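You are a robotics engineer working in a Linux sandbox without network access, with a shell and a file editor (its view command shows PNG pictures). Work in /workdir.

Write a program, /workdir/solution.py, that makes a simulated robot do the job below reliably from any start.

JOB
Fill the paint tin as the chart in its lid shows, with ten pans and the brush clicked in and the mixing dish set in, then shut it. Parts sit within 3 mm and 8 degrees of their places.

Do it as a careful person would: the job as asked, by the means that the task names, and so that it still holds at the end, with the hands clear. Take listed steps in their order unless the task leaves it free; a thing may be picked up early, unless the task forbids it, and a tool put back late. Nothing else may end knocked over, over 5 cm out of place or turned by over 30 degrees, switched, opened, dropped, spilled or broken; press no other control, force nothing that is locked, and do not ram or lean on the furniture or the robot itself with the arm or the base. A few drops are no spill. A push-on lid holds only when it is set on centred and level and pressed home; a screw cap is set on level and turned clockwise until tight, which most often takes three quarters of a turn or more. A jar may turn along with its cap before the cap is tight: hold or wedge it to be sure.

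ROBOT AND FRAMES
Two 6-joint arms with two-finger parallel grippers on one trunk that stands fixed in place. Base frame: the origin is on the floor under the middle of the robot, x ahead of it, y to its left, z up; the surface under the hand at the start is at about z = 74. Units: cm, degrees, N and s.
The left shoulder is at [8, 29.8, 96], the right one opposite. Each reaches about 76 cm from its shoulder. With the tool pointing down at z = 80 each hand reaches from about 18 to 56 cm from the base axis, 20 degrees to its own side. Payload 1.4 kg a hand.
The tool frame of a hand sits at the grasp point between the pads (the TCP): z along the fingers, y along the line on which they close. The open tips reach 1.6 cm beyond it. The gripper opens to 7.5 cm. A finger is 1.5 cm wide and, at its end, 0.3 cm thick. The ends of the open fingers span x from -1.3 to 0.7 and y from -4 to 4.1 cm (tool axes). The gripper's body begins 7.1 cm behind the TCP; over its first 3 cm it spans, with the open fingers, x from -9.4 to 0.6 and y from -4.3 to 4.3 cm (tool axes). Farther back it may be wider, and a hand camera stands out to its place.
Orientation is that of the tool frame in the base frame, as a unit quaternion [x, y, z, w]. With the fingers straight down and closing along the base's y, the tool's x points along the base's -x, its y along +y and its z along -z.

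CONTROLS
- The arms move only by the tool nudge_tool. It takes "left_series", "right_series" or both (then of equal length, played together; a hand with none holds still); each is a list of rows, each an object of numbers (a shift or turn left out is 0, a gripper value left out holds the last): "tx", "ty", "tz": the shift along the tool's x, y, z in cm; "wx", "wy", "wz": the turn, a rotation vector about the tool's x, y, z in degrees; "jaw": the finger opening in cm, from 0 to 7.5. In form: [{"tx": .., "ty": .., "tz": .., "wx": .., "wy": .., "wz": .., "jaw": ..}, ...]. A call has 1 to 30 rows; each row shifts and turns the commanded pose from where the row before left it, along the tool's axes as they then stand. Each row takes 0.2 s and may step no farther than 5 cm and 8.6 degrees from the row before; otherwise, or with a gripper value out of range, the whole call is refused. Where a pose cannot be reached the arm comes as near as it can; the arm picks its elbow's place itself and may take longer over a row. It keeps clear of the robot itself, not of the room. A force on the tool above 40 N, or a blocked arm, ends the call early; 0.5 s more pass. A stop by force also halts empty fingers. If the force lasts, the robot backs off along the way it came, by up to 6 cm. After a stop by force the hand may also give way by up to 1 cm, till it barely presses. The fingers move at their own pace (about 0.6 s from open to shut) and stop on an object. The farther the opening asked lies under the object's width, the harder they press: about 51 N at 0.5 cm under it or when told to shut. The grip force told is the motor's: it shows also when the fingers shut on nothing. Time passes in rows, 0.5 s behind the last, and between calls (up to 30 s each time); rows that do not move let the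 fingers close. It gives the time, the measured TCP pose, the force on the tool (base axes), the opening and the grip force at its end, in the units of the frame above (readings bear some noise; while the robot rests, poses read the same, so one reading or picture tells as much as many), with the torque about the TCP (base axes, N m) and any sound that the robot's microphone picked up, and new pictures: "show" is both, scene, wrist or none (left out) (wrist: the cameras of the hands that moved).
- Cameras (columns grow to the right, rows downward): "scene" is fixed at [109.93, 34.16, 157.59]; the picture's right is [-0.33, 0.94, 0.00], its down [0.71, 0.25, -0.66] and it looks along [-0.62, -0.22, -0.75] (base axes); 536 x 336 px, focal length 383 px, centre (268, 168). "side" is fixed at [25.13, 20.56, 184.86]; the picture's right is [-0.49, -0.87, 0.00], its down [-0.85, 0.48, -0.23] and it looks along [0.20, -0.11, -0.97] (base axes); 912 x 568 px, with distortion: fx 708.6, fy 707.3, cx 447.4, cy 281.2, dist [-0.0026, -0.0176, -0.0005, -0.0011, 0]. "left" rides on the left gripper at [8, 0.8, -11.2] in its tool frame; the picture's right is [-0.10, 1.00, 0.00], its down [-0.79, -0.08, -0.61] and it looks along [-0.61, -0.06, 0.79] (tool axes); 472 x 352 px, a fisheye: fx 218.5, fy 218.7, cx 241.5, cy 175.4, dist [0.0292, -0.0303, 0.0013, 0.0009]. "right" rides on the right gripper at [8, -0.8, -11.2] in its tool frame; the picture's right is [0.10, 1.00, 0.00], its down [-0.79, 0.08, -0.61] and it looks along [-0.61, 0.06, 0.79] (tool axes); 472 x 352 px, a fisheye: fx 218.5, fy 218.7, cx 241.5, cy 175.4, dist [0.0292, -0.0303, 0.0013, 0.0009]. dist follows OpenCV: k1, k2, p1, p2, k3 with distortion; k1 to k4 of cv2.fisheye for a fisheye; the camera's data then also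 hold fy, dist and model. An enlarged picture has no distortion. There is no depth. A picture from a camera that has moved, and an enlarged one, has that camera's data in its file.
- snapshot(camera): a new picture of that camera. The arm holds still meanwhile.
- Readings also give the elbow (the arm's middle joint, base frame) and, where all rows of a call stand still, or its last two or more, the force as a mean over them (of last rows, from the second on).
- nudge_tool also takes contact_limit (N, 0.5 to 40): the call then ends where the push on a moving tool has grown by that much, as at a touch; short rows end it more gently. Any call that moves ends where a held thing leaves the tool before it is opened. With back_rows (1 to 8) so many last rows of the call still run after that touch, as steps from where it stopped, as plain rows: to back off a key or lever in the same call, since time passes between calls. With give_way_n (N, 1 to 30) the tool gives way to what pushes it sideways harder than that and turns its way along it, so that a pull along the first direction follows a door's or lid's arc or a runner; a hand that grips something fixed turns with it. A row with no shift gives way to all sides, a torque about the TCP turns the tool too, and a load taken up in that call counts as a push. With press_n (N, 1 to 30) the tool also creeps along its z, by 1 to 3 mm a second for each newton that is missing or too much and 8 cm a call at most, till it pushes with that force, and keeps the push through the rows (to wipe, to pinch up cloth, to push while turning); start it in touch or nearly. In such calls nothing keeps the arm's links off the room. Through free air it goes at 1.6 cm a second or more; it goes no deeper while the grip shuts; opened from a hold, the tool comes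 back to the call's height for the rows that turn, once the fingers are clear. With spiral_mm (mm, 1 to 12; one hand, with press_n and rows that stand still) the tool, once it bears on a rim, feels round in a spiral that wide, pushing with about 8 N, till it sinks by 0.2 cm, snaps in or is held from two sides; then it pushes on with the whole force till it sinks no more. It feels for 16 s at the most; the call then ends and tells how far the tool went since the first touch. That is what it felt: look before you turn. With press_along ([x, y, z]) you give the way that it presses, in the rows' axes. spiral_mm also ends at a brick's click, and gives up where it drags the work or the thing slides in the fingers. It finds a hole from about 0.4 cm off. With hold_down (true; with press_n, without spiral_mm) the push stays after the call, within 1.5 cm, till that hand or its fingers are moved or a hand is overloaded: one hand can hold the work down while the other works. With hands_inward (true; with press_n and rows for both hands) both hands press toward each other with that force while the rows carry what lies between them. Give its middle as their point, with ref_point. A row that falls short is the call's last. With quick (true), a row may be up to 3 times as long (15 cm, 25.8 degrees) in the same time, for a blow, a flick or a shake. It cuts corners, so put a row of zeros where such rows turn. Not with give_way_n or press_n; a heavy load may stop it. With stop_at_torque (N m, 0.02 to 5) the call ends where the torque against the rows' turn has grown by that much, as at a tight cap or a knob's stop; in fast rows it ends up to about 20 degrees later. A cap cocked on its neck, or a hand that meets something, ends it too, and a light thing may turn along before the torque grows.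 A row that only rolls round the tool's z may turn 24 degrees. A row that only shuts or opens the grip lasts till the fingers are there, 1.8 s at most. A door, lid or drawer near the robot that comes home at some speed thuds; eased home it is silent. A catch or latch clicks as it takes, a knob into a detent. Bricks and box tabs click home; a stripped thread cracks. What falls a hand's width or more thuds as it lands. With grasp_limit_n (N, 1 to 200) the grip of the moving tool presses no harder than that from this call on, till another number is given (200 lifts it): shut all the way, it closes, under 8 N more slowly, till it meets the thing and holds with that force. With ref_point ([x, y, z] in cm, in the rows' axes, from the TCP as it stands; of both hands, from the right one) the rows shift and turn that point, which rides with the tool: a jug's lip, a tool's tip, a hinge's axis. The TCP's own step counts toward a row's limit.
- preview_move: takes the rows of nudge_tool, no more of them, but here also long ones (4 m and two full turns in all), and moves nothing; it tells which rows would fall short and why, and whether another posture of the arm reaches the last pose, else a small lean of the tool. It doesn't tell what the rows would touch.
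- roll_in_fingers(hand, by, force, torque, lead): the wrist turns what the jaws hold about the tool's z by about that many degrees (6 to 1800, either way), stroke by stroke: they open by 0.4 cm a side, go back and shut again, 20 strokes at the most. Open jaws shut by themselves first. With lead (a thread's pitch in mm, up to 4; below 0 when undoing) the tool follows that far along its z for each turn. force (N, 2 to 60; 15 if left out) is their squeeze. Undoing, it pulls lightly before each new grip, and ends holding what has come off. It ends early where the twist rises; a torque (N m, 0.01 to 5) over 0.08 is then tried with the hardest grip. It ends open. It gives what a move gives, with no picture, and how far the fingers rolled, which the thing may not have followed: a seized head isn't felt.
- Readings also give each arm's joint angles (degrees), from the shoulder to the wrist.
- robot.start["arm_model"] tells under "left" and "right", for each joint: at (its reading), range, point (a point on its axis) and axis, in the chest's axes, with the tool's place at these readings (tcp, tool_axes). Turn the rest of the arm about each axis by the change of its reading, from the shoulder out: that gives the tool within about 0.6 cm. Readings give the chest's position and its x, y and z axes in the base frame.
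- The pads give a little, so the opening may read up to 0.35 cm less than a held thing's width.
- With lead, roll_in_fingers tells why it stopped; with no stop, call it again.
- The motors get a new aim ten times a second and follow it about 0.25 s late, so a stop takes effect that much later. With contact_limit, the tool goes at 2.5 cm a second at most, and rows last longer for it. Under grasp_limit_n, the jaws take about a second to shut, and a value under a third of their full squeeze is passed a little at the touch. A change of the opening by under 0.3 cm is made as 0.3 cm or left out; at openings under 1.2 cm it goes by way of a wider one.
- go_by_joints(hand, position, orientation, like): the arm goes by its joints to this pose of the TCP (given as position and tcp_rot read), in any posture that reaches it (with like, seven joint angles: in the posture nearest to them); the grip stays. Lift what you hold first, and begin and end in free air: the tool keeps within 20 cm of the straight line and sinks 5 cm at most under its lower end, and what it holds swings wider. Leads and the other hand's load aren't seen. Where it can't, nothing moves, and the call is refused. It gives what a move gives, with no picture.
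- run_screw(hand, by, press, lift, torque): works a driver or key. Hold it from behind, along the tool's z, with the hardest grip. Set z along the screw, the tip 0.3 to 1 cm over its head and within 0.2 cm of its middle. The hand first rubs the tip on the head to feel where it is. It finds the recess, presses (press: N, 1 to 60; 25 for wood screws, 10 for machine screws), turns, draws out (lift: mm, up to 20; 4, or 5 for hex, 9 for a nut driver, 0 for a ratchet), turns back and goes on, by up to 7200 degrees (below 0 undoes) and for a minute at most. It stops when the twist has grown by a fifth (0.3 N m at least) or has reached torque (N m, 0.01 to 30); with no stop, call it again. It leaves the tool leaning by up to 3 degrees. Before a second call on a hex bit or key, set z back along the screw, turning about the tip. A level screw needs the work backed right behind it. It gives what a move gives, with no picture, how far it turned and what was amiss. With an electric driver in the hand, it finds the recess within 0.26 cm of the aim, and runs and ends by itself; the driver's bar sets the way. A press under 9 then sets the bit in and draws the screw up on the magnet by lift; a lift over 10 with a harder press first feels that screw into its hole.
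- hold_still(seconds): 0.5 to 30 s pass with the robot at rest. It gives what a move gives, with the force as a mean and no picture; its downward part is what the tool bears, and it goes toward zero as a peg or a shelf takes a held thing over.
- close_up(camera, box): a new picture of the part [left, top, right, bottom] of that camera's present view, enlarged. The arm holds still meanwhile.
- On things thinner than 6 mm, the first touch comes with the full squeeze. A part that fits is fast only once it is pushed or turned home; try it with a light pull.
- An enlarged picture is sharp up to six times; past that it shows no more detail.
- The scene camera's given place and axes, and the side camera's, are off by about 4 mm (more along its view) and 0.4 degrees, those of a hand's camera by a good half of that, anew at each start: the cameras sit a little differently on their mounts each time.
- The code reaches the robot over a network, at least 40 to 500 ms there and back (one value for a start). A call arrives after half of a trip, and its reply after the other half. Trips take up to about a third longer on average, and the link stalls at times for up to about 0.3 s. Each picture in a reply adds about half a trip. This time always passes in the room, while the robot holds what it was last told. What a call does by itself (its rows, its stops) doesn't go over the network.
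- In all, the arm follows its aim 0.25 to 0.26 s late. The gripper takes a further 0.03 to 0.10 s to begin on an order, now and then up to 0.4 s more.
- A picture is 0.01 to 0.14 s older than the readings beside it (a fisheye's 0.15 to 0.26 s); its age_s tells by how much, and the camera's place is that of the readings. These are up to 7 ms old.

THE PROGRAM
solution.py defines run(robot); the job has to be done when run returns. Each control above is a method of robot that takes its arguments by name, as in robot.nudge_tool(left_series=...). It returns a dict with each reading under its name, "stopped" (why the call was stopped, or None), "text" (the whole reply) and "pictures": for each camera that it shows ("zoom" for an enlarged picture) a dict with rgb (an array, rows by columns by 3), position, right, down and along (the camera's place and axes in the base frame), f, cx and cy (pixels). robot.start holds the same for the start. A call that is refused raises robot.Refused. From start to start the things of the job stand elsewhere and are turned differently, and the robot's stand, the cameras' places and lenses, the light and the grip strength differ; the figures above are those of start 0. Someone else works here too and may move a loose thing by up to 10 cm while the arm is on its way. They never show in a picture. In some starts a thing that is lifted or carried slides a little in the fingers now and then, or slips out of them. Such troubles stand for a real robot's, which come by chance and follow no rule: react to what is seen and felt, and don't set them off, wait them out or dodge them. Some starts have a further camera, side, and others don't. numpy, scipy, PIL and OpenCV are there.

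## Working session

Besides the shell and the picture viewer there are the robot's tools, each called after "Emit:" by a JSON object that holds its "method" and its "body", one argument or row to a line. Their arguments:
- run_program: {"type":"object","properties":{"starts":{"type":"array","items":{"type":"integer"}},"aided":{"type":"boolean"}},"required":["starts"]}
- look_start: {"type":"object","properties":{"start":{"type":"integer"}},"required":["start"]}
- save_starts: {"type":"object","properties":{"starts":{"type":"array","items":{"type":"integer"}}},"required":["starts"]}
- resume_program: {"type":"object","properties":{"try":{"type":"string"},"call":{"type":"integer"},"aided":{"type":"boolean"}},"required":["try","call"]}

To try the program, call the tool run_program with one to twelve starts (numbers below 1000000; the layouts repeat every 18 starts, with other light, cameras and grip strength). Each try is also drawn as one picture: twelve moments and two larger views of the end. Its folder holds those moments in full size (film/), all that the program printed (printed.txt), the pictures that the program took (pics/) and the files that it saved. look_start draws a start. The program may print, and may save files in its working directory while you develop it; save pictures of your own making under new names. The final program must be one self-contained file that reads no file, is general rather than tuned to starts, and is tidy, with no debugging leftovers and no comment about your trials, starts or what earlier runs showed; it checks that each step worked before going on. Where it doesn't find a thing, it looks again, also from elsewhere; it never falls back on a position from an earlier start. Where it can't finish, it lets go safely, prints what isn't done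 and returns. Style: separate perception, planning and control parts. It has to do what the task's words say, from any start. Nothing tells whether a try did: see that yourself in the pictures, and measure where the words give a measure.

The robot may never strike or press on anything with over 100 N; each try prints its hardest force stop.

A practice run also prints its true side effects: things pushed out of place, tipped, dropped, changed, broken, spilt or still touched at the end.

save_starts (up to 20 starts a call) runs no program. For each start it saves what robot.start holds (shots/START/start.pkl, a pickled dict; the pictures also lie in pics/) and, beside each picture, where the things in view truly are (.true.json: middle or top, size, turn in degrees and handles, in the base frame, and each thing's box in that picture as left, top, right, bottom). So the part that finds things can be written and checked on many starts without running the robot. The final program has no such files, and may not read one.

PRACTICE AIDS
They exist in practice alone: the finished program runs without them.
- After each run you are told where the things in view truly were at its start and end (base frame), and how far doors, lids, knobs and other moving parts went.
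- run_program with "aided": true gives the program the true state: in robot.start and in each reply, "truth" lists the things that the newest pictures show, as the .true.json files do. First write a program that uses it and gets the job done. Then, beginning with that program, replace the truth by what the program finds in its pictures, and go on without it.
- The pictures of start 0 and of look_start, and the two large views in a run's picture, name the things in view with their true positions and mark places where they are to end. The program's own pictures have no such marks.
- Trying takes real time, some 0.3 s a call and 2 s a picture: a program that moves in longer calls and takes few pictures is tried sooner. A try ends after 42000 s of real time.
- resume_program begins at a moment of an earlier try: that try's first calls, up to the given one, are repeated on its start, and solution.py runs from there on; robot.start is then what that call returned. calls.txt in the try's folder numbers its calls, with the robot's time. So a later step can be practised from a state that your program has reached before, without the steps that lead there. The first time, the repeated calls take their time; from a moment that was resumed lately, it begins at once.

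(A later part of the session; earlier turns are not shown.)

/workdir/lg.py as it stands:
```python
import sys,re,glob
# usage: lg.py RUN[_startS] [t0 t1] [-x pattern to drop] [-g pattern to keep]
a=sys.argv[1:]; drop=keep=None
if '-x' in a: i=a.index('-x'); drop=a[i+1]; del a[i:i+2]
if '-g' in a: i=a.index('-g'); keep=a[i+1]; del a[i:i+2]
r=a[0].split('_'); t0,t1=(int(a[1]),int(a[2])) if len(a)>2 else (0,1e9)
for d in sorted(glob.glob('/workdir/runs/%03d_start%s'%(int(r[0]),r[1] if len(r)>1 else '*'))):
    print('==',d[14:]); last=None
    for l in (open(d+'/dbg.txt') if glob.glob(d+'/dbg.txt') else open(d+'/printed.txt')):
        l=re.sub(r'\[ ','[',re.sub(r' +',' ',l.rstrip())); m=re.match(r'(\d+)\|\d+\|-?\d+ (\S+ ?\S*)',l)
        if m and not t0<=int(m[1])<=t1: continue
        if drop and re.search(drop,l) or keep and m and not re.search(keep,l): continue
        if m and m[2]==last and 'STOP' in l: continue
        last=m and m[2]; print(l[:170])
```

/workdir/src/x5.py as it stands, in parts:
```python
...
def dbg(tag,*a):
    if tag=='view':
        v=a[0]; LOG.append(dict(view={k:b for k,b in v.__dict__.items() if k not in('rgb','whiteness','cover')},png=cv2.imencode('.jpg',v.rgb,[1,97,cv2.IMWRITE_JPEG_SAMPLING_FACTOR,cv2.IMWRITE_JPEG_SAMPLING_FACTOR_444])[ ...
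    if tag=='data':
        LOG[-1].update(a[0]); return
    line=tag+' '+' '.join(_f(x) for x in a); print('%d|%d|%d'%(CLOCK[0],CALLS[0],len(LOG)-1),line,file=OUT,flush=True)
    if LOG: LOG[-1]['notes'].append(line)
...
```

```bash
cd /workdir && for s in 97 98 102; do python3 lg.py 58_$s -x 'spot|see tin|line up|hover' | awk '/PART brush/{f=1} f' | cut -c1-140 | awk '/FILLED/{exit} 1' | grep -v "aim (" | head -70; done
```

```text
1146|662|243 PART brush 0 brush [62.62 41.07 74.57]
1154|665|244 plan 4.25 18 -16 0.90 True
1181|678|248 astride (0.82 [0.11 -0.19 -0.26] 0.90 [-1.6 -0.8 4.4])
1186|680|248 closing 1.50 [64.17 40.29 76.84]
1189|682|248 closing 1.22 [64.18 40.26 76.8 ]
1190|683|248 closing 0.90 [64.2 40.26 76.79]
1190|683|248 rise -0.33
1192|684|248 gripped 0.74 56.10
1211|692|250 held (0.80 [0.04 0.55 0.3 3.05 0. -0.64])
1223|698|252 held (0.79 [-0.01 0.02 -0. 0.38 0. -0.14])
1227|701|254 sunk 0.05 0.49 [-0.9 1.9 6. ] False
1230|702|254 press 6 [-3.8 2. 6.8] False
1233|703|254 press 11 [-3.7 1.8 7.1] False
1235|704|254 press 16 [-4.5 3. 10.9] False
1237|705|254 press 21 [-0.2 0.1 14.3] False
1240|706|254 press 26 [0.3 1. 17. ] False
1247|712|256 seated brush (0.95 [0.01 -0.47 0.09 1.06 -0. 0.05])
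1247|712|256 DONE brush False False
1247|712|256 PART brush 1 brush [43.6 4.45 76.19]
1252|716|258 plan 31.70 4 20 0.90 True
1267|724|261 astride (0.75 [0.42 0.09 -0.24] 2.42 [-1.8 0. 4.1])
1282|733|264 astride (0.73 [0.2 0.05 -0.04] 1.04 [-3.3 1.9 3.5])
1286|735|264 closing 1.50 [43.64 3.31 77.19]
1290|737|264 closing 1.22 [43.65 3.28 76.91]
1291|738|264 closing 0.90 [43.62 3.33 76.87]
1291|738|264 rise -0.38
1293|739|264 gripped 0.80 56.80
1295|742|266 pull 1.20 1.11
1307|749|268 held (0.79 [-0.02 -0.04 0. -2.06 0. -0.8 ])
1310|752|270 on clips 0.03 -0.01
1310|752|270 sunk 0.02 0.05 [-5.4 3.6 3.4] False
1313|753|270 press 6 [-2.1 1.2 6.2] False
1316|754|270 press 11 [-5.2 2.7 6.8] False
1318|755|270 heard: snap
1318|755|270 press 16 [-5.6 2.8 10.6] True
1324|761|272 seated brush (0.92 [0.04 0.02 0.09 -0.02 -0. -0.11])
1324|761|272 DONE brush True True
1330|765|274 seated black (1.00 [0.03 0.02 0.08 -0.04 0.24 0.22])
1330|766|275 seated blue (1.00 [0.02 0. 0.08 0. 0.19 0.27])
1330|767|276 seated brown (1.00 [0.01 0. 0.08 -0.07 0.39 0.67])
1330|768|277 seated brush (0.95 [0.06 -0.02 0.09 -0.2 -0. -0.18])
1330|769|278 seated dish (0.93 [-0.03 0.03 0.07 0.6 -0.12 -0.07])
1330|770|279 seated green (1.00 [-0.03 -0.03 0.09 -0.13 0.59 0.43])
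1330|771|280 seated orange (1.00 [-0.03 -0.03 0.09 -0.32 0.56 0.04])
1330|772|281 seated pink (1.00 [-0.03 -0.04 0.08 -0.2 0.41 -0.34])
1330|773|282 seated purple (1.00 [-0.03 -0.05 0.08 -0.22 0.09 0.39])
1330|774|283 seated red (1.00 [-0.04 -0.05 0.08 -0.37 0.71 0.26])
1330|775|284 seated teal (1.00 [-0.06 -0.05 0.08 -0.09 0.55 0.21])
1330|776|285 seated yellow (1.00 [-0.05 -0.05 0.09 -0.37 0.44 0.37])
1330|776|285 CHECK ()
1390|849|255 PART brush 0 brush [71.96 35.67 77.2 ]
1398|852|256 plan 11.20 18 -28 0.90 True
1417|863|260 astride (0.78 [0.39 0.05 -0.38] 2.46 [1.2 0.1 6.2])
1430|871|262 astride (0.78 [0.12 -0.19 -0.4 ] 1.11 [-8.9 -0.8 3.6])
1433|873|262 closing 1.48 [69.17 35.72 78.47]
1437|875|262 closing 1.19 [69.23 35.69 78.44]
1438|876|262 closing 0.89 [69.33 35.72 78.42]
1438|876|262 rise -0.16
1439|877|262 gripped 0.78 53.90
1458|885|264 held (0.74 [0.06 0.25 -0. 1.8 0. -0.39])
1467|890|266 held (0.78 [0.02 0.02 0. 0.41 0. 0.04])
1471|893|268 held (0.79 [0.02 0.02 0. 0.35 0. 0.15])
1474|896|270 on clips 0.10 0.42
1474|896|270 sunk 0.51 0.03 [-4.7 2.7 3.9] False
1474|896|270 dodge 0.00
1478|900|272 pull 1.05 0.86
1481|902|273 held (0.76 [-0.08 -0.11 0. -3.63 0. -1.12])
1490|907|275 held (0.73 [-0.02 -0.02 0. -0.24 0. -0.27])
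1494|910|277 on clips 0.06 0.03
1494|910|277 sunk 0.08 0.05 [-6. 2.5 3.7] False
1497|911|277 press 6 [-5.6 3.1 5.5] False
1499|912|277 press 11 [-3.8 2.9 8.1] False
1501|913|277 press 16 [-3.1 1.6 10.1] False
1503|914|277 press 21 [-1.7 0. 14.4] False
1506|915|277 press 26 [-3.5 1.3 14.8] False
1512|921|279 seated brush (0.89 [0.05 0.28 0.09 0.06 -0. 0.32])
1520|926|281 poke 0.30
1523|928|282 poke 0.08
1529|931|282 press 6 [-3. 1.8 5.6] False
1532|932|282 press 11 [-6.8 3.8 6.2] False
1534|933|282 press 16 [-5.4 3.4 9.3] False
1536|934|282 press 21 [-7. 3.3 10.7] False
1538|935|282 press 26 [-1.8 0.4 15.4] False
1541|936|282 press 31 [-5.9 3. 15.8] False
1543|937|282 STOP nudge_tool stopped in row 5 (left hand): the arm was blocked (hand on something o () [32. 64. 0. 53. 57. 92. 4.] (-0.70 1.
1551|944|284 poke 0.15
1557|947|284 press 6 [-7.8 5.7 3.8] False
1560|948|284 press 11 [0.2 1.1 7.5] False
1562|949|284 press 16 [-7.1 5.2 8.9] False
1564|950|284 press 21 [0.5 -1.6 14. ] False
1566|951|284 press 26 [-3.6 2. 14.5] False
1568|952|284 STOP nudge_tool stopped in row 7 (left hand): the arm was blocked (hand on something o () [34. 70. 0. 39. 65. 93. 6.] (-7.50 5.
1577|959|286 poke 0.32
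1581|961|287 poke 0.10
1587|964|287 press 6 [-6.9 3.7 3.9] False
1589|965|287 press 11 [-7.1 3.5 7.4] False
1591|966|287 press 16 [-2.9 1. 10.5] False
1593|967|287 press 21 [-1.8 1.5 13.3] False
1596|968|287 press 26 [-1.8 1.6 15.3] False
1598|969|287 press 31 [-0.5 -0.6 18. ] False
1600|970|287 STOP nudge_tool stopped in row 5 (left hand): the arm was blocked (hand on something o () [31. 63. 0. 54. 57. 92. 3.] (-7.10 4.
1603|972|287 DONE brush True False
1603|972|287 PART brush 1 brush [48.01 5.33 76.68]
1607|976|289 plan 24.80 4 24 0.90 True
1619|983|292 astride (0.83 [0.39 -0.13 -0.23] 2.22 [-2.7 2.9 4.4])
1631|991|294 astride (0.76 [0.39 -0.22 -0.28] 2.24 [-4. 3. 4.4])
1643|999|296 astride (0.84 [0.43 -0.12 -0.24] 2.42 [-3.5 3.1 4.5])
1655|1007|298 astride (0.80 [0.36 -0.11 -0.26] 2.11 [-5.1 3.9 4.7])
1667|1015|300 astride (0.79 [0.4 -0.07 -0.24] 2.30 [-2.7 3.1 3.9])
1675|1019|300 PART brush 2 brush [47.55 5.26 77.41]
1687|1025|302 plan 54.51 25 4 0.90 True
1694|1029|304 plan 30.35 18 -12 0.90 True
1699|1033|306 plan 35.44 18 -4 0.90 True
1711|1040|309 astride (0.79 [0.17 0.05 1.33] 0.98 [-3.5 -3.3 5. ])
1721|1047|311 astride (0.79 [0.35 0.43 1.26] 0.61 [-4.3 -2.5 4.4])
1731|1054|313 astride (0.79 [0.35 0.33 1.24] 0.21 [-5.5 -4.1 5.3])
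1742|1061|315 astride (0.80 [0.34 0.3 1.27] 0.08 [-4.2 -3.5 4.9])
1752|1068|317 astride (0.76 [0.37 0.45 1.18] 0.74 [-4.1 -3.3 5.4])
1759|1072|317 PART brush 3 brush [47.46 8.2 75.88]
1775|1079|319 plan 28.42 11 24 0.90 True
1030|628|190 PART brush 0 brush [62.74 44.81 76.17]
1035|631|191 plan 3.45 25 -12 0.90 True
1053|641|194 astride (0.68 [0.09 0.25 -0.42] 1.18 [-4.3 -0.8 4.6])
1057|643|194 closing 1.51 [62.37 44.76 77.34]
1060|645|194 closing 1.19 [62.34 44.81 77.32]
1061|646|194 closing 0.76 [62.53 44.79 77.31]
1061|646|194 rise -0.28
1062|647|194 gripped 0.76 32.80
1079|655|196 held (0.65 [0.04 -0.11 -0. -0.68 0. -0.32])
1085|659|198 held (0.70 [0.06 0.55 0.31 3.33 0. 0.22])
1089|662|200 held (0.68 [-0.01 -0.02 -0. -0.42 0. -0.11])
1092|665|202 on clips 0.08 0.34
1092|665|202 sunk 0.50 0.04 [-4.7 1.9 6.2] False
1092|665|202 dodge 0.00
1096|669|204 pull 1.10 0.99
1099|671|205 held (0.74 [-0.09 -0.7 -0.31 -3.8 0. -0.63])
1105|675|207 held (0.66 [0. -0.06 0. -0.93 0. 0.16])
1108|678|209 on clips 0.10 -0.13
1108|678|209 sunk 0.33 0.05 [-4. 1.4 4.3] False
1108|678|209 dodge 0.00
1112|682|211 pull 1.18 1.05
1115|684|212 held (0.68 [0.01 0.06 -0. 1.54 0. 0.07])
1118|687|214 held (0.64 [0. 0.03 0. 0.56 0. -0.02])
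1122|690|216 on clips 0.11 -0.08
1122|690|216 sunk 0.27 0.05 [-3.9 1.7 3.9] False
1122|690|216 dodge 0.00
1125|694|218 pull 0.91 0.77
1128|696|219 held (0.68 [-0.08 -1.03 -0.62 -6.57 0. -0.29])
1134|700|221 held (0.64 [-0.05 -0.06 0. -0.91 0. -0.37])
1138|703|223 on clips 0.13 -0.25
1138|703|223 sunk 0.45 0.05 [-1.7 1. 3.2] False
1138|703|223 dodge 0.00
1141|707|225 pull 1.18 1.06
1144|709|226 held (0.64 [0.04 0.04 -0. 1.93 0. 0.46])
1158|716|228 held (0.64 [-0.03 0.03 0. 0.83 0. -0.49])
1164|720|230 held (0.66 [-0. 0.01 0. 0.18 0. -0.03])
1167|723|232 on clips 0.09 -0.10
1167|723|232 sunk 0.16 0.05 [-4.6 1.5 3.2] False
1170|724|232 press 6 [-2.8 1.5 3.6] False
1172|725|232 press 11 [-1.7 1.3 6.5] False
1174|726|232 press 16 [-3.1 2.5 11.1] False
1176|727|232 press 21 [-1.8 1. 14.6] False
1179|728|232 press 26 [0.9 -1.4 16.2] False
1184|734|234 seated brush (0.94 [0.06 0.76 0.09 0.09 -0. -0.02])
1184|734|234 DONE brush False False
1184|734|234 PART brush 1 brush [44.52 6.44 76.5 ]
1188|738|236 plan 27.98 25 24 0.90 True
1192|742|238 plan 24.81 18 24 0.90 True
1206|750|241 astride (0.94 [0.41 -0. -0.35] 2.65 [-4.6 2.6 6.8])
1220|760|244 astride (0.92 [0.34 0.06 -0.31] 2.29 [-4.6 3.9 6.1])
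1234|770|247 astride (0.91 [0.34 -0.08 -0.33] 2.28 [-4.8 3. 6.5])
1241|774|247 PART brush 2 brush [44.67 7.39 76.58]
1256|781|249 plan 31.07 18 -28 0.90 True
1268|788|252 astride (0.77 [0.08 -0.68 0.76] 3.58 [-3.6 -3.3 4.5])
1278|795|254 astride (0.72 [0.49 1.34 0.74] 4.39 [-5.7 -4.7 7.3])
1294|805|257 PART brush 3 brush [44.39 8.55 76.07]
1309|812|259 plan 27.81 25 -24 0.90 True
1313|816|261 plan 25.29 25 -24 0.90 True
1325|823|264 astride (0.72 [0.3 -0.16 0.54] 0.50 [-7.6 2.7 4.4])
1335|830|266 astride (0.75 [0.2 -0.19 0.51] 0.40 [-5.3 2.4 4. ])
1345|837|268 astride (0.74 [0.15 -0.31 0.58] 0.83 [-4.7 1.1 4.1])
1356|845|270 astride (0.80 [-0.58 -0.16 -0.21] 2.48 [-3.2 1.6 4.8])
1366|852|272 astride (0.72 [0.41 -0.1 0.57] 1.00 [-0.7 -0.4 4.5])
1373|856|272 PART brush 4 brush [44.58 7.61 75.83]
1378|860|274 plan 25.65 4 24 0.90 True
1383|864|276 plan 25.45 18 20 0.90 True
1396|872|279 astride (0.95 [0.27 -0. -0.22] 1.79 [-5. 2.1 6.2])
1400|874|279 closing 1.49 [44.21 6.8 77.79]
1403|876|279 closing 1.19 [44.06 6.69 77.38]
1404|877|279 closing 0.89 [44.07 6.67 77.35]
```

```bash
cd /workdir && grep -n "CELLS\|BRUSH_SEAT\|TIN_FLOOR\|TIN_RIM\|TIN_HALF\|PAN_HALF\|BRUSH_HALF\|DISH_SEAT" src/c_shapes.py src/a_geom.py | head -30; sed -n 1,60p src/c_shapes.py
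```

```text
src/c_shapes.py:6:TIN_HALF = np.array([8.9, 5.9])
src/c_shapes.py:7:TIN_FLOOR, TIN_RIM, CHART_Z = 0.3, 1.3, 0.475
src/c_shapes.py:10:CELLS = [(-6.8 + 2.2 * i, y) for y in (2.7, -2.7) for i in range(5)]
src/c_shapes.py:11:DISH_SEAT = shift(5.8, 0, TIN_FLOOR + 0.55)
src/c_shapes.py:12:BRUSH_SEAT = shift(-2.45, 0, TIN_FLOOR + 0.6) @ spin(z=-90)
src/c_shapes.py:13:HINGE = shift(0, 5.9, TIN_RIM)
src/c_shapes.py:16:PAN_HALF = np.array([0.95, 1.5, 0.5])
src/c_shapes.py:19:BRUSH_HALF = np.array([0.45, 5.2, 0.45])
src/c_shapes.py:34:    for x, y in CELLS:
src/c_shapes.py:57:    return tray_edges(eye, [0, 0, TIN_FLOOR], 8.595, 5.586, 0.05) + chart.placed(lid)
src/c_shapes.py:111:    for a, b, out in rectangle_sides([0, 0, PAN_HALF[2]], *PAINT_HALF, 0.2):
src/c_shapes.py:113:        if eye[2] > PAN_HALF[2] and (far_side or beyond > -5.0):
src/c_shapes.py:120:    return block_edges(eye, PAN_HALF, 0.034, (0.1, 0.15, 0.02), 10)
src/c_shapes.py:124:    return pan_outline(eye) + paint_edges(eye) + top_edges(eye, PAN_HALF, 10)
src/c_shapes.py:135:    middle = out * (PAN_HALF[0] - 0.025) + UP * PAN_HALF[2]
# =============================================================================
# Perception: the shapes of the tin, the parts and the fingers
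# =============================================================================

# Tin frame: origin under the middle of its base, x toward the dish, y toward the lid.
TIN_HALF = np.array([8.9, 5.9])
TIN_FLOOR, TIN_RIM, CHART_Z = 0.3, 1.3, 0.475
LID_Y, LID_FLOOR, LID_TOP, FLAT_LID = 11.81, 0.73, 2.6, 0.3
LABEL_HALF = np.array([6.25, 3.75])
CELLS = [(-6.8 + 2.2 * i, y) for y in (2.7, -2.7) for i in range(5)]
DISH_SEAT = shift(5.8, 0, TIN_FLOOR + 0.55)
BRUSH_SEAT = shift(-2.45, 0, TIN_FLOOR + 0.6) @ spin(z=-90)
HINGE = shift(0, 5.9, TIN_RIM)

# Part frames: origin in the middle, y along the length, z up when seated.
PAN_HALF = np.array([0.95, 1.5, 0.5])
PAINT_HALF = np.array([0.85, 1.4])
DISH_HALF = np.array([1.5, 4.2, 0.55])
BRUSH_HALF = np.array([0.45, 5.2, 0.45])
ALONG = np.array([0.0, 1.0, 0.0])

TIP_Z = 1.6
TABLE_Z = 74.0
LYING_Z = TABLE_Z + 1.2


def lid_frame(raised):
    """Carries the flat-open lid, in the tin's frame, to where it is when raised by an angle."""
    return HINGE @ spin(x=raised) @ inverse(HINGE)


def chart_edges():
    edges = Edges()
    for x, y in CELLS:
        for a, b, out in rectangle_sides([x - 0.01, LID_Y + y, CHART_Z], 0.902, 1.695, 0.25):
            edges.add(a, b, out, 5 if out[0] else 3)
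    return edges


CHART_EDGES = chart_edges()


def tray_edges(eye, centre, half_x, half_y, free_slope):
    """The border of a tray's white floor, where the tray's own wall does not hide it."""
    edges = Edges()
    for a, b, out in rectangle_sides(centre, half_x, half_y, 0.8):
        slope = (eye - a) @ out / max(eye[2] - a[2], 1e-3)
        edges.add(a, b, -out, 30 if out[0] else 44, float(slope < free_slope))
    return edges


def tin_edges(eye, extra):
    """The open tin; extra holds how far the lid is raised."""
    lid = lid_frame(extra[0])
    lid_eye = apply(inverse(lid), eye)
    chart = CHART_EDGES + tray_edges(lid_eye, [0, LID_Y, CHART_Z], 8.32, 5.313, 0.25)
    return tray_edges(eye, [0, 0, TIN_FLOOR], 8.595, 5.586, 0.05) + chart.placed(lid)


def label_edges(eye, extra):
```

```bash
cd /workdir && cat src/f_refit.py && sed -n 150,215p src/c_shapes.py
```

```text
# =============================================================================
# Perception: measuring a known part anew, where it lies or in the fingers
# =============================================================================

FINE = (0.15, 0.1, 0.06, 0.04, 0.03)


def fit_part(view, part, spread, reaches):
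    """The fit of a part's edges, starting from where the part is taken to be."""
    if part.name == "dish":
        return fit_dish(view, part.pose, spread, reaches)
    if part.name == "brush":
        return fit_brush(brush_sights(view), part.pose, spread, reaches)
    facing = part.name != "blank" and unit(apply(inverse(part.pose), view.position))[2] > 0.1
    return fit_edges([(view, pan_edges if facing else pan_outline)], part.pose, spread, reaches)


def fit_held_pan(view, part, spread, reaches):
    shade = view.in_channel(((view.rgb.min(axis=2) + 8.0) / 255) ** 0.65)
    return fit_edges([(view, near_paint_edges), (shade, far_rim_edges)], part.pose, spread, reaches)


def fit_paint(view, part, spread, reaches):
    return fit_edges([(view, paint_edges)], part.pose, spread, reaches)


def refit_part(view, part, starts, spread, enough, fitter=fit_part):
    """The part as a view shows it, searched from a few starting poses; None if none fits."""
    best = None
    for start in starts:
        for reaches in (FINE, (0.5, 0.35, 0.25) + FINE):
            fit = fitter(view, part.at(part.pose @ start), spread, reaches)
            if fit.count > 25 and (best is None or fit.share > best.share):
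                best = fit
        if best is not None and best.share > enough + 0.25:
            break
    if best is None or best.share <= enough:
        return None
    return Part(part.name, best.pose, best.share, alias=part.alias)


def refit_lying(view, part):
    starts = [shift()] + [shift(*(0.6 * sign * axis)) for axis in np.eye(3) for sign in (-1, 1)]
    return refit_part(view, part, starts, [1, 1, 1, 2 if part.name == "brush" else 4, 4, 5], 0.47)


def refit_brush_at_height(view, part):
    """The brush, where touch has told its height; one picture alone tells that badly."""
    return refit_part(view, part, [shift()], [0.15, 0.4, 1e-3, 2.5, 1, 1.5], 0.6)


def refit_held_brush(view, part):
    """The brush at its known depth in the fingers, unless another depth fits clearly better."""
    still = refit_brush_at_height(view, part)
    if still is not None and still.share > 0.85:
        return still
    others = [refit_brush_at_height(view, part.slid(view.position, rise)) for rise in (-0.9, -0.6, -0.3, 0.3, 0.6)]
    best = max(filter(None, others), key=lambda other: other.share, default=None)
    return best if still is None or best is not None and best.share > still.share + 0.1 else still


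def refit_slid(view, part):
    """The dish or the brush, wherever it has slid to between the pads."""
    starts = [shift(y=y) @ spin(x=pitch) for y, pitch in ((0, 0), (0, 8), (0, -8), (0.8, 0), (-0.8, 0))]
    return refit_part(view, part, starts, [0.1, 0.8, 0.4, 8, 1.5, 1.5], 0.45)


def refit_held(view, part, anew):
    """A held part; it may have slid along the pads or turned about the line on which they close.

    It is best known from before, so its pose stays for as long as it fits.
    """
    if part.name == "brush":
        return refit_held_brush(view, part) or refit_slid(view, part)
    if part.name == "dish":
        still, slid = refit_part(view, part, [shift()], [0.05, 0.1, 1e-3, 0.5, 0.3, 1], 0.38), refit_slid(view, part)
        return slid if still is None or slid is not None and slid.share > still.share + 0.16 * (not anew) else still
    bare = view.uncovered()
    still = fit_edges([(bare, near_paint_edges)], part.pose, [1e-3, 0.2, 1e-3, 0.2, 1e-2, 0.5], (0.2, 0.15, 0.1, 0.08))
    if still.share > 0.8 and not anew:
        return Part(part.name, still.pose, still.share)
    starts = [shift(), shift(z=-0.3), spin(y=15), spin(y=-15), shift(x=0.4), shift(x=-0.4), shift(z=-0.6)]
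    return refit_part(bare, part, starts, [0.4, 0.1, 0.4, 1, 12, 1], 0.68, fit_held_pan)


def refit_seated(view, part):
    """A part in the tin, taken to lie at about its seat's height."""
    starts = [shift(x, y) for x, y in ((0, 0), (0.4, 0), (-0.4, 0), (0, 0.4), (0, -0.4))]
    if part.name in ("dish", "brush"):
        return refit_part(view, part, starts, [0.5, 0.5, 0.02, 2, 2, 4], 0.4)
    found = refit_part(view, part, starts, [0.5, 0.5, 0.02, 2, 8, 4], 0.5, fit_paint)
    return found if found is not None and part.name in paint_names(view, found.pose) else None


def fit_fingers(view, tool, jaw):
    """Where the fingers are in a hand camera's picture, as a pose of the tool."""
    sights = [(view.uncovered(), lambda eye, _: finger_edges(jaw, eye))]
    starts = [shift()] + [shift(x, y) for x in (-0.4, 0.0, 0.4) for y in (-0.35, 0.0, 0.35)]
    return max((fit_edges(sights, tool @ start, [0.3, 0.3, 0.3, 0.01, 0.01, 0.01], (0.35, 0.25) + FINE[:-1])
                for start in starts), key=lambda fit: fit.share)
WELL_EDGES = well_edges()


def dish_edges(eye, extra=()):
    """The border of the dish's top."""
    outline = block_edges(eye, DISH_HALF, 0.03, (0.1, 0.15, 0.15), 8)
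    return outline.only(outline.points[:, 2] > 0.4) + top_edges(eye, DISH_HALF + [0.025, 0.025, -0.01], 16)


def brush_edges(eye, profile, count):
    """The outline of a stretch of the brush; profile lists (place along it, radius) pairs."""
    edges = Edges()
    across = np.cross(ALONG, unit(eye * [1, 0, 1]))
    for (y0, r0), (y1, r1) in zip(profile, profile[1:]):
        for side in (-across, across):
            start, end = ALONG * y0 + r0 * side, ALONG * y1 + r1 * side
            trim = 0.12 * unit(end - start)
            edges.add(start + trim, end - trim, -side, max(2, round(count * (y1 - y0))))
    return edges


def ring_edges(eye, place, radius, inward, nearness=0.96):
    """A stretch of the ring round the brush at a place along it; nearness is 1 on the eye's side."""
    edges = Edges()
    toward = unit(eye * [1, 0, 1])
    middle, run = ALONG * place + nearness * radius * toward, 0.5 * radius * np.cross(ALONG, toward)
    edges.add(middle - run, middle + run, inward * ALONG, 6, 2.0)
    return edges


def handle_edges(eye, extra):
    """The brush's handle; extra holds how much thicker than they are handle and ferrule seem."""
    profile = np.array([(-5.2, 0.28), (-4.7, 0.44), (1.85, 0.44)]) + [0, extra[0]]
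    return brush_edges(eye, profile, 5) + ring_edges(eye, -5.2, 0.26, 1, np.interp(eye[1], (-13, -7), (-0.7, 0.96)))


def ferrule_edges(eye, extra):
    profile = np.array([(1.85, 0.44), (3.45, 0.3)]) + [0, extra[1]]
    return brush_edges(eye, profile, 5)


def ferrule_ends(eye, extra):
    return ring_edges(eye, 1.85, 0.44, 1) + ring_edges(eye, 3.45, 0.3, -1)


def hair_edges(eye, extra):
    return brush_edges(eye, [(4.0, 0.335), (5.1, 0.045)], 7)


def finger_edges(jaw, eye):
    """The outline of the two fingertips in the tool's frame."""
    edges = Edges()
    for side in (-1, 1):
        def outer(up):
            return [0.6, side * (jaw / 2 + 0.271 + 0.178 * up), TIP_Z - up]

        def inner(x, up):
            return [x, side * (jaw / 2 + 0.015 + 0.016 * up), TIP_Z - up]

        edges.add(outer(0.3), outer(1.8), [0, side, 0], 12)
        edges.add([0.6, side * (jaw / 2 + 0.03), 1.467], [0.6, side * (jaw / 2 + 0.1), 1.467], UP, 2, 3)
        if jaw / 2 - side * eye[1] > 0.6:
            edges.add(inner(-1.002, 0.3), inner(-2.943, 3.0), [0, -side, 0], 14)
            edges.add(inner(0.4, 0.0), inner(-0.55, 0.0), [0, -side, 0], 5)
    return edges
```

```bash
cd /workdir && sed -n 1,110p src/e_parts.py && cat src/b_edges.py
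```

```text
# =============================================================================
# Perception: finding the parts and telling their colours
# =============================================================================

# Each paint's colour as a share of the white beside it.
PAINTS = {"yellow": (1.0, 0.85, 0.14), "orange": (1.0, 0.55, 0.14), "red": (0.86, 0.12, 0.17),
          "pink": (0.98, 0.46, 0.73), "purple": (0.5, 0.23, 0.71), "blue": (0.18, 0.36, 0.8),
          "teal": (0.08, 0.69, 0.72), "green": (0.26, 0.66, 0.15), "brown": (0.54, 0.3, 0.12),
          "black": (0.13, 0.13, 0.14), "grey": (0.62, 0.65, 0.68), "white": (1.0, 1.0, 0.98)}
GLARES = np.linspace(0.0, 0.75, 16)[:, None] ** 2
GAINS = np.linspace(-1.2, 0.6, 61)


class Part:
    """A part as last seen.

    A pan whose paint is not in sight has the name "blank"; one whose paint is in doubt has an alias.
    """

    def __init__(self, name, part_pose, share=1.0, half=None, alias=None):
        self.name, self.pose, self.share, self.alias = name, part_pose, share, alias
        self.half = {"dish": DISH_HALF, "brush": BRUSH_HALF}.get(name, PAN_HALF) if half is None else half

    @property
    def position(self):
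        return self.pose[:3, 3]

    @property
    def corners(self):
        return apply(self.pose, box_corners(self.half))

    @property
    def upright(self):
        return self.pose[2, 2] > 0.62

    def at(self, part_pose):
        return Part(self.name, part_pose, self.share, self.half, self.alias)

    def slid(self, eye, rise):
        """The part, moved along the line of sight from an eye until it is higher by so much."""
        ray = self.position - eye
        return self.at(pose(position=ray * rise / ray[2]) @ self.pose)

    def grounded(self, eye):
        """The part, kept on the line of sight from an eye, at a height at which it can lie."""
        return self.slid(eye, np.clip(self.position[2], LYING_Z - 2.0, LYING_Z + 2.0) - self.position[2])

    def apart(self, place):
        """The level distance of the part's middle from a place."""
        return length((self.position - place)[:2])

    def distance(self, points):
        """How far points are from the part's box."""
        outside = np.abs(apply(inverse(self.pose), points)) - self.half
        return np.linalg.norm(np.maximum(outside, 0.0), axis=-1)


def colour_costs(colour, white):
    """How badly each paint explains a colour beside a white, allowing for shade, glare and overexposure."""
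    excess = np.interp(white.min(), (238.0, 252.0), (0.0, 1.0))
    costs = []
    for paint in PAINTS.values():
        options = np.sqrt((1.0 - GLARES) * np.square(paint) + GLARES)[:, None] * np.exp(GAINS)[:, None]
        misses = np.linalg.norm(np.minimum(options, 255.0 / white) - colour / white, axis=-1)
        shades = np.where(GAINS < 0.0, GAINS / 0.2, np.maximum(GAINS - 0.25 * excess, 0.0) / 0.1)
        costs.append(np.min((misses / 0.06) ** 2 + shades ** 2 + 2.5 * np.log1p(GLARES / 0.08)))
    return np.array(costs)


def face_points(half_x, half_y, z):
    x, y = np.meshgrid(np.linspace(-half_x, half_x, 5), np.linspace(-half_y, half_y, 7))
    return np.column_stack([x.ravel(), y.ravel(), np.full(x.size, z)])


def lighter_half(colours):
    return np.maximum(colours[np.argsort(colours.sum(1))[len(colours) // 2:]].mean(0), 1.0)


def paint_names(view, pan):
    """The names that the paint in a pan at this pose may have, the likeliest first."""
    paint = np.median(view.colours(view.project(apply(pan, face_points(0.55, 1.1, 0.47)))), 0)
    rim = np.concatenate([np.linspace(a, b, 8) for a, b, _ in rectangle_sides([0, 0, 0.5], 0.9, 1.45, 0.2)])
    white = lighter_half(view.colours(view.project(apply(pan, rim))))
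    costs = colour_costs(paint, white)
    return [list(PAINTS)[i] for i in np.argsort(costs) if costs[i] < costs.min() + 2.5]


def named_pan(view, pan, share):
    name, alias = (paint_names(view, pan) + [None])[:2]
    return Part(name, pan, share, alias=alias)


def chart_costs(view, fit):
    """For each of CELLS, how badly each paint explains its patch in the lid; None if out of sight."""
    costs = []
    for x, y in CELLS:
        patch = fit.pose @ lid_frame(fit.extra[0]) @ shift(x, LID_Y + y, CHART_Z)
        inside = apply(patch, face_points(0.55, 1.2, 0.0))
        beside = np.concatenate([apply(patch, face_points(0.6, 0.05, 0.0) + [0, end, 0]) for end in (-2.0, 2.0)])
        seen = view.in_sight(inside), view.in_sight(beside)
        if min(seen[0].mean(), seen[1].mean()) < 0.4:
            costs.append(None)
            continue
        colours, whites = (view.colours(view.project(points[keep])) for points, keep in zip((inside, beside), seen))
        costs.append(colour_costs(np.median(colours, 0), lighter_half(whites)))
    return costs


def read_chart(view, fit):
    """The paint that the chart shows for each of CELLS; None if that is unclear."""
# =============================================================================
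# Perception: fitting the edges of a known shape to pictures
# =============================================================================

SPILL_SPREAD = 0.5


class Edges:
    """Points along a model's edges, each with its tangent and the way to its whiter side."""

    def __init__(self, rows=None):
        self.rows = np.zeros((0, 10)) if rows is None else rows

    def add(self, start, end, whiter, count, weight=1.0):
        start, end = np.asarray(start, float), np.asarray(end, float)
        rows = np.empty((count, 10))
        rows[:, :3] = start + np.outer((np.arange(count) + 0.5) / count, end - start)
        rows[:, 3:6], rows[:, 6:9], rows[:, 9] = unit(end - start), whiter, weight
        self.rows = np.vstack([self.rows, rows])

    def placed(self, m):
        rows = self.rows.copy()
        rows[:, :3] = apply(m, rows[:, :3])
        rows[:, 3:6] = rows[:, 3:6] @ m[:3, :3].T
        rows[:, 6:9] = rows[:, 6:9] @ m[:3, :3].T
        return Edges(rows)

    def only(self, keep):
        return Edges(self.rows[keep])

    def __add__(self, other):
        return Edges(np.vstack([self.rows, other.rows]))

    @property
    def points(self):
        return self.rows[:, :3]

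    @property
    def middle(self):
        return self.points.sum(0) / max(len(self.rows), 1)


def rectangle_sides(centre, half_x, half_y, trim):
    """Start, end and outward direction of the four sides of a level rectangle."""
    centre = np.asarray(centre, float)
    for sign in (-1, 1):
        out = np.array([sign, 0.0, 0.0])
        run = np.array([0.0, half_y - trim, 0.0])
        yield centre + out * half_x - run, centre + out * half_x + run, out
        out = np.array([0.0, sign, 0.0])
        run = np.array([half_x - trim, 0.0, 0.0])
        yield centre + out * half_y - run, centre + out * half_y + run, out


def search_edges(view, pixels, normals, reach):
    """Along each normal, the offset and contrast of the best step up in whiteness."""
    offsets = np.arange(-reach - 3, reach + 3.01, 0.5)
    spots = pixels[:, None] + normals[:, None] * offsets[:, None]
    side = np.column_stack([-normals[:, 1], normals[:, 0]])[:, None]
    profile = sum(view.sample(view.whiteness, spots + side * k) for k in (-1, 0, 1)) / 3
    slope = ndimage.gaussian_filter1d(profile, 1.3, axis=1, order=1, mode="nearest")
    peak = np.zeros(slope.shape, bool)
    peak[:, 6:-6] = (slope[:, 6:-6] >= slope[:, 5:-7]) & (slope[:, 6:-6] > slope[:, 7:-5])
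    score = np.where(peak, slope * np.exp(-0.5 * (offsets / reach) ** 2), -1.0)
    rows, best = np.arange(len(pixels)), np.clip(score.argmax(1), 6, len(offsets) - 7)
    a, b, c = (slope[rows, best + k] for k in (-1, 0, 1))
    fine = np.clip(0.5 * (a - c) / np.minimum(a - 2 * b + c, -1e-6), -1, 1)
    dark, light = (255 * profile[rows, best + k] ** (1 / GAMMA) for k in (-3, 3))
    contrast = np.where(score[rows, best] > 0, (light - dark) / (light + dark + 30), 0.0)
    return offsets[best] + 0.5 * fine, contrast


def match_edges(view, edges, reach):
    """Which edge points are in sight, where the picture has them, their normals and weights."""
    pixels = view.project(edges.points)
    tangents = unit(view.project(edges.points + 0.01 * edges.rows[:, 3:6]) - pixels)
    normals = np.column_stack([-tangents[:, 1], tangents[:, 0]])
    whiter = view.project(edges.points + 0.01 * edges.rows[:, 6:9]) - pixels
    normals *= np.where(np.sum(normals * whiter, 1) < 0, -1.0, 1.0)[:, None]
    seen = view.shows(pixels, 4) & ~view.covered(pixels) & (edges.rows[:, 9] > 0)
    if not seen.any():
        return seen, np.zeros((0, 2)), np.zeros((0, 2)), np.zeros(0)
    offsets, contrast = search_edges(view, pixels[seen], normals[seen], reach)
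    weights = np.clip((contrast - 0.04) / 0.1, 0, 1) * edges.rows[seen, 9]
    return seen, pixels[seen] + normals[seen] * offsets[:, None], normals[seen], weights


class Fit:
    """The outcome of fit_edges: count edge points agree with the picture, strays do not."""

    def __init__(self, model_pose, extra, agree):
        self.pose, self.extra = model_pose, extra
        self.count, self.strays = int(np.sum(agree)), int(np.sum(~agree))
        self.share = self.count / max(len(agree), 1)


def fit_edges(sights, guess, spread, reaches, extra=()):
    """Refine a model's pose, and its further parameters, on its edges in pictures.

    sights pairs each view with a function of (eye, extra) that gives the Edges seen from eye, in
    the model's frame. spread holds how far shift, turn and extra may stray from the guess;
    reaches the search widths, in cm. The pixels by which overexposed white spills over are fitted too.
    """
    spread, extra = np.r_[spread, SPILL_SPREAD], np.asarray(extra, float)
    x = np.zeros(len(spread))
    for reach in reaches:
        current = moved(guess, x)
        matches = []
        for view, model in sights:
            eye = apply(inverse(current), view.position)
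            edges = model(eye, extra + x[6:-1])
            width = np.clip(reach * view.scale_at(apply(current, edges.middle)), 1.5, 60.0)
            seen, spots, normals, weights = match_edges(view, edges.placed(current), width)
            points = edges.points[seen]
            drifts = [model(eye, extra + x[6:-1] + 0.01 * e).points[seen] - points
                      for e in np.eye(len(extra))]
            drifts = np.reshape(drifts, (len(extra), len(points), 3)) / 0.01
            matches.append((view, points, drifts, spots, normals, weights, width))
        base = x[6:-1].copy()
        burnt = np.concatenate([m[0].burnt(m[3] + 2.5 * m[4]) for m in matches])

        def misses(x):
            m = moved(guess, x)
            return -x[-1] * burnt + np.concatenate([
                np.sum((view.project(apply(m, points + np.tensordot(x[6:-1] - base, drifts, 1)))
                        - spots) * normals, 1)
                for view, points, drifts, spots, normals, _, _ in matches])

        weights = np.concatenate([m[5] for m in matches])
        widths = np.concatenate([np.full(len(m[5]), m[6]) for m in matches])
        miss = misses(x)
        jacobian = np.column_stack([(misses(x + 1e-3 * e) - miss) / 1e-3 for e in np.eye(len(x))])
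        step = np.zeros(len(x))
        for softness in (0.6, 0.4, 0.3, 0.3):
            noise = softness * widths
            w = weights / (1 + ((miss + jacobian @ step) / noise) ** 2) ** 2 / noise ** 2
            normal = jacobian.T @ (jacobian * w[:, None]) + np.diag(spread ** -2)
            step = -np.linalg.solve(normal, jacobian.T @ (w * miss) + x / spread ** 2)
        x = x + step
    agree = (np.abs(misses(x)) < np.maximum(0.9, 0.4 * widths)) & (weights > 0.1)
    return Fit(moved(guess, x), extra + x[6:-1], agree)
```

```bash
cd /workdir && cat lg.py | head -30; ls runs | awk -F_ '{print $1}' | sort | uniq -c | tail -12
```

```text
import sys,re,glob
# usage: lg.py RUN[_startS] [t0 t1] [-x pattern to drop] [-g pattern to keep]
a=sys.argv[1:]; drop=keep=None
if '-x' in a: i=a.index('-x'); drop=a[i+1]; del a[i:i+2]
if '-g' in a: i=a.index('-g'); keep=a[i+1]; del a[i:i+2]
r=a[0].split('_'); t0,t1=(int(a[1]),int(a[2])) if len(a)>2 else (0,1e9)
for d in sorted(glob.glob('/workdir/runs/%03d_start%s'%(int(r[0]),r[1] if len(r)>1 else '*'))):
    print('==',d[14:]); last=None
    for l in (open(d+'/dbg.txt') if glob.glob(d+'/dbg.txt') else open(d+'/printed.txt')):
        l=re.sub(r'\[ ','[',re.sub(r' +',' ',l.rstrip())); m=re.match(r'(\d+)\|\d+\|-?\d+ (\S+ ?\S*)',l)
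        if m and not t0<=int(m[1])<=t1: continue
        if drop and re.search(drop,l) or keep and m and not re.search(keep,l): continue
        if m and m[2]==last and 'STOP' in l: continue
        last=m and m[2]; print(l[:170])
      4 048
      2 049
      4 050
     12 051
      1 052
      1 053
     12 054
     12 055
      1 056
     12 057
     12 058
     12 059
```

```bash
cd /workdir && cat > t90.py <<'E'
import glob,re,sys
for run in sys.argv[1:]:
  for d in sorted(glob.glob(f'runs/{run}_start*')):
    f=d+'/dbg.txt' if glob.glob(d+'/dbg.txt') else d+'/printed.txt'
    L=[re.sub(r'\[ ','[',re.sub(r' +',' ',l.rstrip())) for l in open(f)]
    on=False; out=[]
    for l in L:
        t=l.split(' ',1)[1] if ' ' in l else ''
        if t.startswith('PART brush'): on=True; out.append('|')
        if not on: continue
        if t.startswith('FILLED'): break
        if t.startswith('rise'): out.append('r'+t.split()[1])
        if t.startswith('held'):
            v=re.findall(r'-?\d+\.?\d*',t)
            if len(v)>3:
                out.append(f'h{v[0][1:]}'+(f'({v[2]},{v[3]})' if abs(float(v[3]))>.1 or abs(float(v[2]))>.2 else ''))
        if t.startswith('on clips'): out.append('C'+t.split()[3])
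        if t.startswith('sunk'): out.append('s'+t.split()[1]+('/'+t.split()[2] if float(t.split()[2])>.1 else ''))
        if t.startswith('heard') and 'snap' in t: out.append('SNAP')
        if t.startswith('seated brush'):
            v=re.findall(r'-?\d+\.?\d*',t); out.append('=> '+(v[2] if len(v)>3 else 'None'))
        if t.startswith('DONE brush'): 
            break
    print(d[5:].replace('_start','_'),' '.join(out)[:230])
E
python3 t90.py 051 054 055 057 058
```

```text
051_36 | r0.18 h.92(0.01,-0.3) h.87 h.85 C-0.07 s0.15 SNAP => -0.13
051_37 | | r-0.54 h.75(0.2,0.29) h.73 s0.53/1.00 h.71 h.81 h.68 s0.54/0.97 h.71 h.76 s0.43/0.95 h.71 s0.46/0.94 h.68 h.81 s0.43/0.92 h.70 h.81 h.81 s0.46/0.90 h.73 h.83 h.80 s0.44/0.90 | r-0.21 h.95 C-0.23 s0.27 h.95 h.88 C-0.17 s0.16 =>
051_38 | r-0.11 h.88 h.91 C0.24 s0.19 h.88 h.93 h.95 C0.11 s0.03 SNAP => 0.2
051_39 | r-0.14 h.98 h.91 h.92 C-0.01 s0.09 SNAP => -0.08
051_40 | r-0.57 h.81 h.76 C0.07 s0.05 SNAP => -0.07
051_41 | r-0.33 h.81 h.81 h.80 C0.03 s0.03 SNAP => -0.08
051_42 | r-0.06 h.91 h.89 C0.03 s0.08 SNAP SNAP => 0.01
051_44 | r-0.25 h.80 h.88 h.88 C0.45 s0.49 h.82(0.76,0.66) h.77 s0.38/1.37 h.78 h.77 s0.37/1.36 h.76 s0.18/0.78 h.81 h.85 h.86 s0.19/0.75 h.78 s0.31/1.27 h.84 h.74 h.74 s0.35/1.24 | r-0.27 h.80 h.80 h.83 C0.11 s0.09 SNAP => -0.04
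051_45 | r-0.24 h.80 h.80 h.78 C0.11 s0.05 SNAP => -0.05
051_46 | r0.03 h.91 h.86(0.41,-0.61) h.87 h.87 C-0.23 s0.03 SNAP => 0.06
051_47 | r-0.17 h.95 h.97(0.56,-0.64) h.84 C-0.42 s0.56 h.97 h.87 C0.00 s0.10 SNAP => 0.09
051_49 | r-0.31 h.81 h.92(0.24,0.3) h.94 C0.32 s0.23 h.94(0.26,0.3) h.92 C0.34 s0.25 h.77 h.88(0.29,0.3) h.88 C0.37 s0.26 h.89(0.31,0.3) h.86 C0.36 s0.28 h.88(0.26,0.3) h.88 C0.34 s0.22 SNAP => -0.05
054_38 | r-0.07 h.89 h.91 C0.32 s0.22 h.97 h.89 C-0.04 s0.07 SNAP => 0.15
054_40 | r-0.32 h.77 h.72 SNAP C0.12 s0.03 => -0.07
054_42 | r0.01 h.85 h.87 C0.20 s0.10 SNAP => 0.03
054_43 | r-0.19 h.68 h.76 SNAP C0.06 s0.03 => -0.11
054_48 | r-0.27 h.75(-0.34,0.) h.75 C0.28 s0.46 h.62 h.65 C0.06 s0.00 SNAP => -0.13
054_50 | r-0.02 h.91(0.49,0.33) h.83 C0.37 s0.56 h.88(0.44,0.34) h.83 C0.34 s0.50 h.88(0.5,0.34) h.83 C0.40 s0.61 h.86(0.47,0.34) h.85 C0.33 s0.51 h.91(0.51,0.34) h.83 C0.38 s0.62 h.80(0.51,0.34) h.84 C0.36 s0.55 h.71 h.75 C-0.05 s0.08 S
054_51 | r-0.13 h.86 C0.12 s0.02 SNAP => 0.02
054_52 | | r-0.03 h.95(0.96,-0.92) h.81 h.80 C-0.35 s0.39 h.92 h.92 C-0.24 s0.32 h.97 h.93 h.90 C-0.04 s0.10 SNAP => -0.02
054_53 | r-0.20 h.87 C0.02 s0.02 SNAP => 0.03
054_55 | | r-0.01 h.77 h.78 h.84 C-0.06 s0.13 SNAP => 0.11
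054_57 | r-0.04 h.91 h.81 h.81 C0.06 s0.02 SNAP => 0.
054_62 | r-0.14 h.65(0.51,-0.) h.68 C0.37 s0.44 h.68 h.61 h.64(0.57,0.33) h.68 C0.40 s0.70 h.67 h.64 C-0.05 s0.15 SNAP => -0.07
055_63 | | r-0.20 h.85(0.32,0.3) h.85 C0.35 s0.26 h.85(0.32,0.3) h.91 C0.35 s0.27 h.75 C0.01 s0.06 SNAP => -0.04
055_64 | r0.01 h.85 h.91(0.4,-0.61) h.86 C-0.22 s0.08 SNAP => -0.02
055_65 | r-0.20 h.92(-0.21,-0.) h.83 C0.38 s0.29 h.97 h.85 h.92 C0.04 s0.11 SNAP => 0.
055_67 | r-0.22 h.81 h.97 h.91 C0.15 s0.11 SNAP => -0.03
055_72 | r0.05 h.82 h.89 h.82 C0.06 s0.05 SNAP => -0.01
055_73 | r-0.27 h.76 h.73 SNAP C0.03 s0.07 => 0.02
055_74 | r-0.19 h.85 h.90 C-0.03 s0.10 SNAP => 0.06
055_76 | r-0.19 h.79 h.80 h.79 C0.24 s0.20 h.80 h.76 C0.16 s0.15 => 0.38
055_77 | r-0.45 h.85 h.82 C0.00 s0.10 SNAP => -0.07
055_78 | r0.00 h.92 h.89 C0.17 s0.01 SNAP => 0.02
055_79 | r-0.19 h.72 SNAP C0.17 s0.15 => -0.07
055_80 | | | r0.00 h.82 h.95 s0.36/1.12 h.92 h.98 h.95 s0.08/0.53 => -0.56
057_109 | r-0.19 h.89 h.92 C-0.04 s0.12 SNAP => 0.08
057_79 | r-0.18 h.70 h.78 SNAP C0.16 s0.07 => -0.12
057_81 | r-0.30 h.73 h.85(0.45,0.3) h.83 C0.36 s0.43 h.76 h.82(0.46,0.3) h.82 C0.32 s0.36 h.82(0.42,0.3) h.81 C0.33 s0.31 h.74 h.81(0.48,0.3) h.78 C0.34 s0.36 h.74 h.78(0.48,0.3) h.76 C0.32 s0.32 h.72 h.79(0.49,0.3) h.73 C0.34 s0.41 h.68
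057_82 | r0.10 h.70 h.75 C0.20 s0.21 h.82 h.73 h.75 C0.05 s0.02 SNAP => -0.01
057_83 | r-0.27 h.89 h.94 C-0.09 s0.18 h.92 h.82 C0.05 s0.06 SNAP => 0.03
057_84 | r-0.14 h.70 h.65 C0.12 s0.05 SNAP => -0.08
057_85 | r-0.26 h.78 h.81 C0.12 s0.03 SNAP => -0.02
057_86 | r-0.22 h.78 h.73 C0.16 s0.14 SNAP => -0.1
057_87 | r-0.19 h.88 h.83 C0.07 s0.05 SNAP => 0.07
057_88 | r-0.08 h.85 h.84 C0.17 s0.03 SNAP => 0.04
057_89 | | r-0.29 h.83 h.76 C0.10 s0.07 SNAP => -0.05
057_91 | r-0.13 h.95 h.93 C0.07 s0.04 SNAP => 0.02
058_101 | r-0.14 h.88 h.85 C-0.04 s0.16 SNAP => 0.08
058_102 | r-0.28 h.65 h.70(0.55,0.31) h.68 C0.34 s0.50 h.74(-0.7,-0.31) h.66 C-0.13 s0.33 h.68 h.64 C-0.08 s0.27 h.68(-1.03,-0.62) h.64 C-0.25 s0.45 h.64 h.64 h.66 C-0.10 s0.16 => 0.76
058_103 | r-0.70 h.97(0.72,0.3) h.95 s0.26/0.86 h.86 h.90 C0.34 s0.25 h.77 h.82 C-0.02 s0.07 SNAP => -0.05
058_90 | r-0.03 h.74 h.76 h.79(-0.22,-0.) h.75 h.76 C0.15 s0.10 SNAP => 0.15
058_92 | r0.05 h.85 h.84 C0.18 s0.02 SNAP => 0.03
058_93 | r0.08 h.90(-0.08,-0.3) h.95 C-0.23 s0.10 SNAP => -0.07
058_94 | r-0.05 h.86(0.44,0.32) h.88 s0.35/0.84 h.83 h.83 s0.25/0.92 h.84 h.86 C0.38 s0.53 h.73 C0.02 s0.11 SNAP => -0.14
058_95 | r-0.12 h.80 h.81 C0.10 s0.08 SNAP => -0.12
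058_96 | r-0.70 h.97(-0.49,-0.) h.88 C0.13 s0.07 SNAP => 0.07
058_97 | r-0.33 h.80(0.55,0.3) h.79 s0.05/0.49 => -0.47
058_98 | r-0.16 h.74(0.25,-0.) h.78 h.79 C0.42 s0.51 h.76 h.73 C0.03 s0.08 => 0.28
058_99 | r0.03 h.74 C0.00 s0.06 SNAP => 0.18
```

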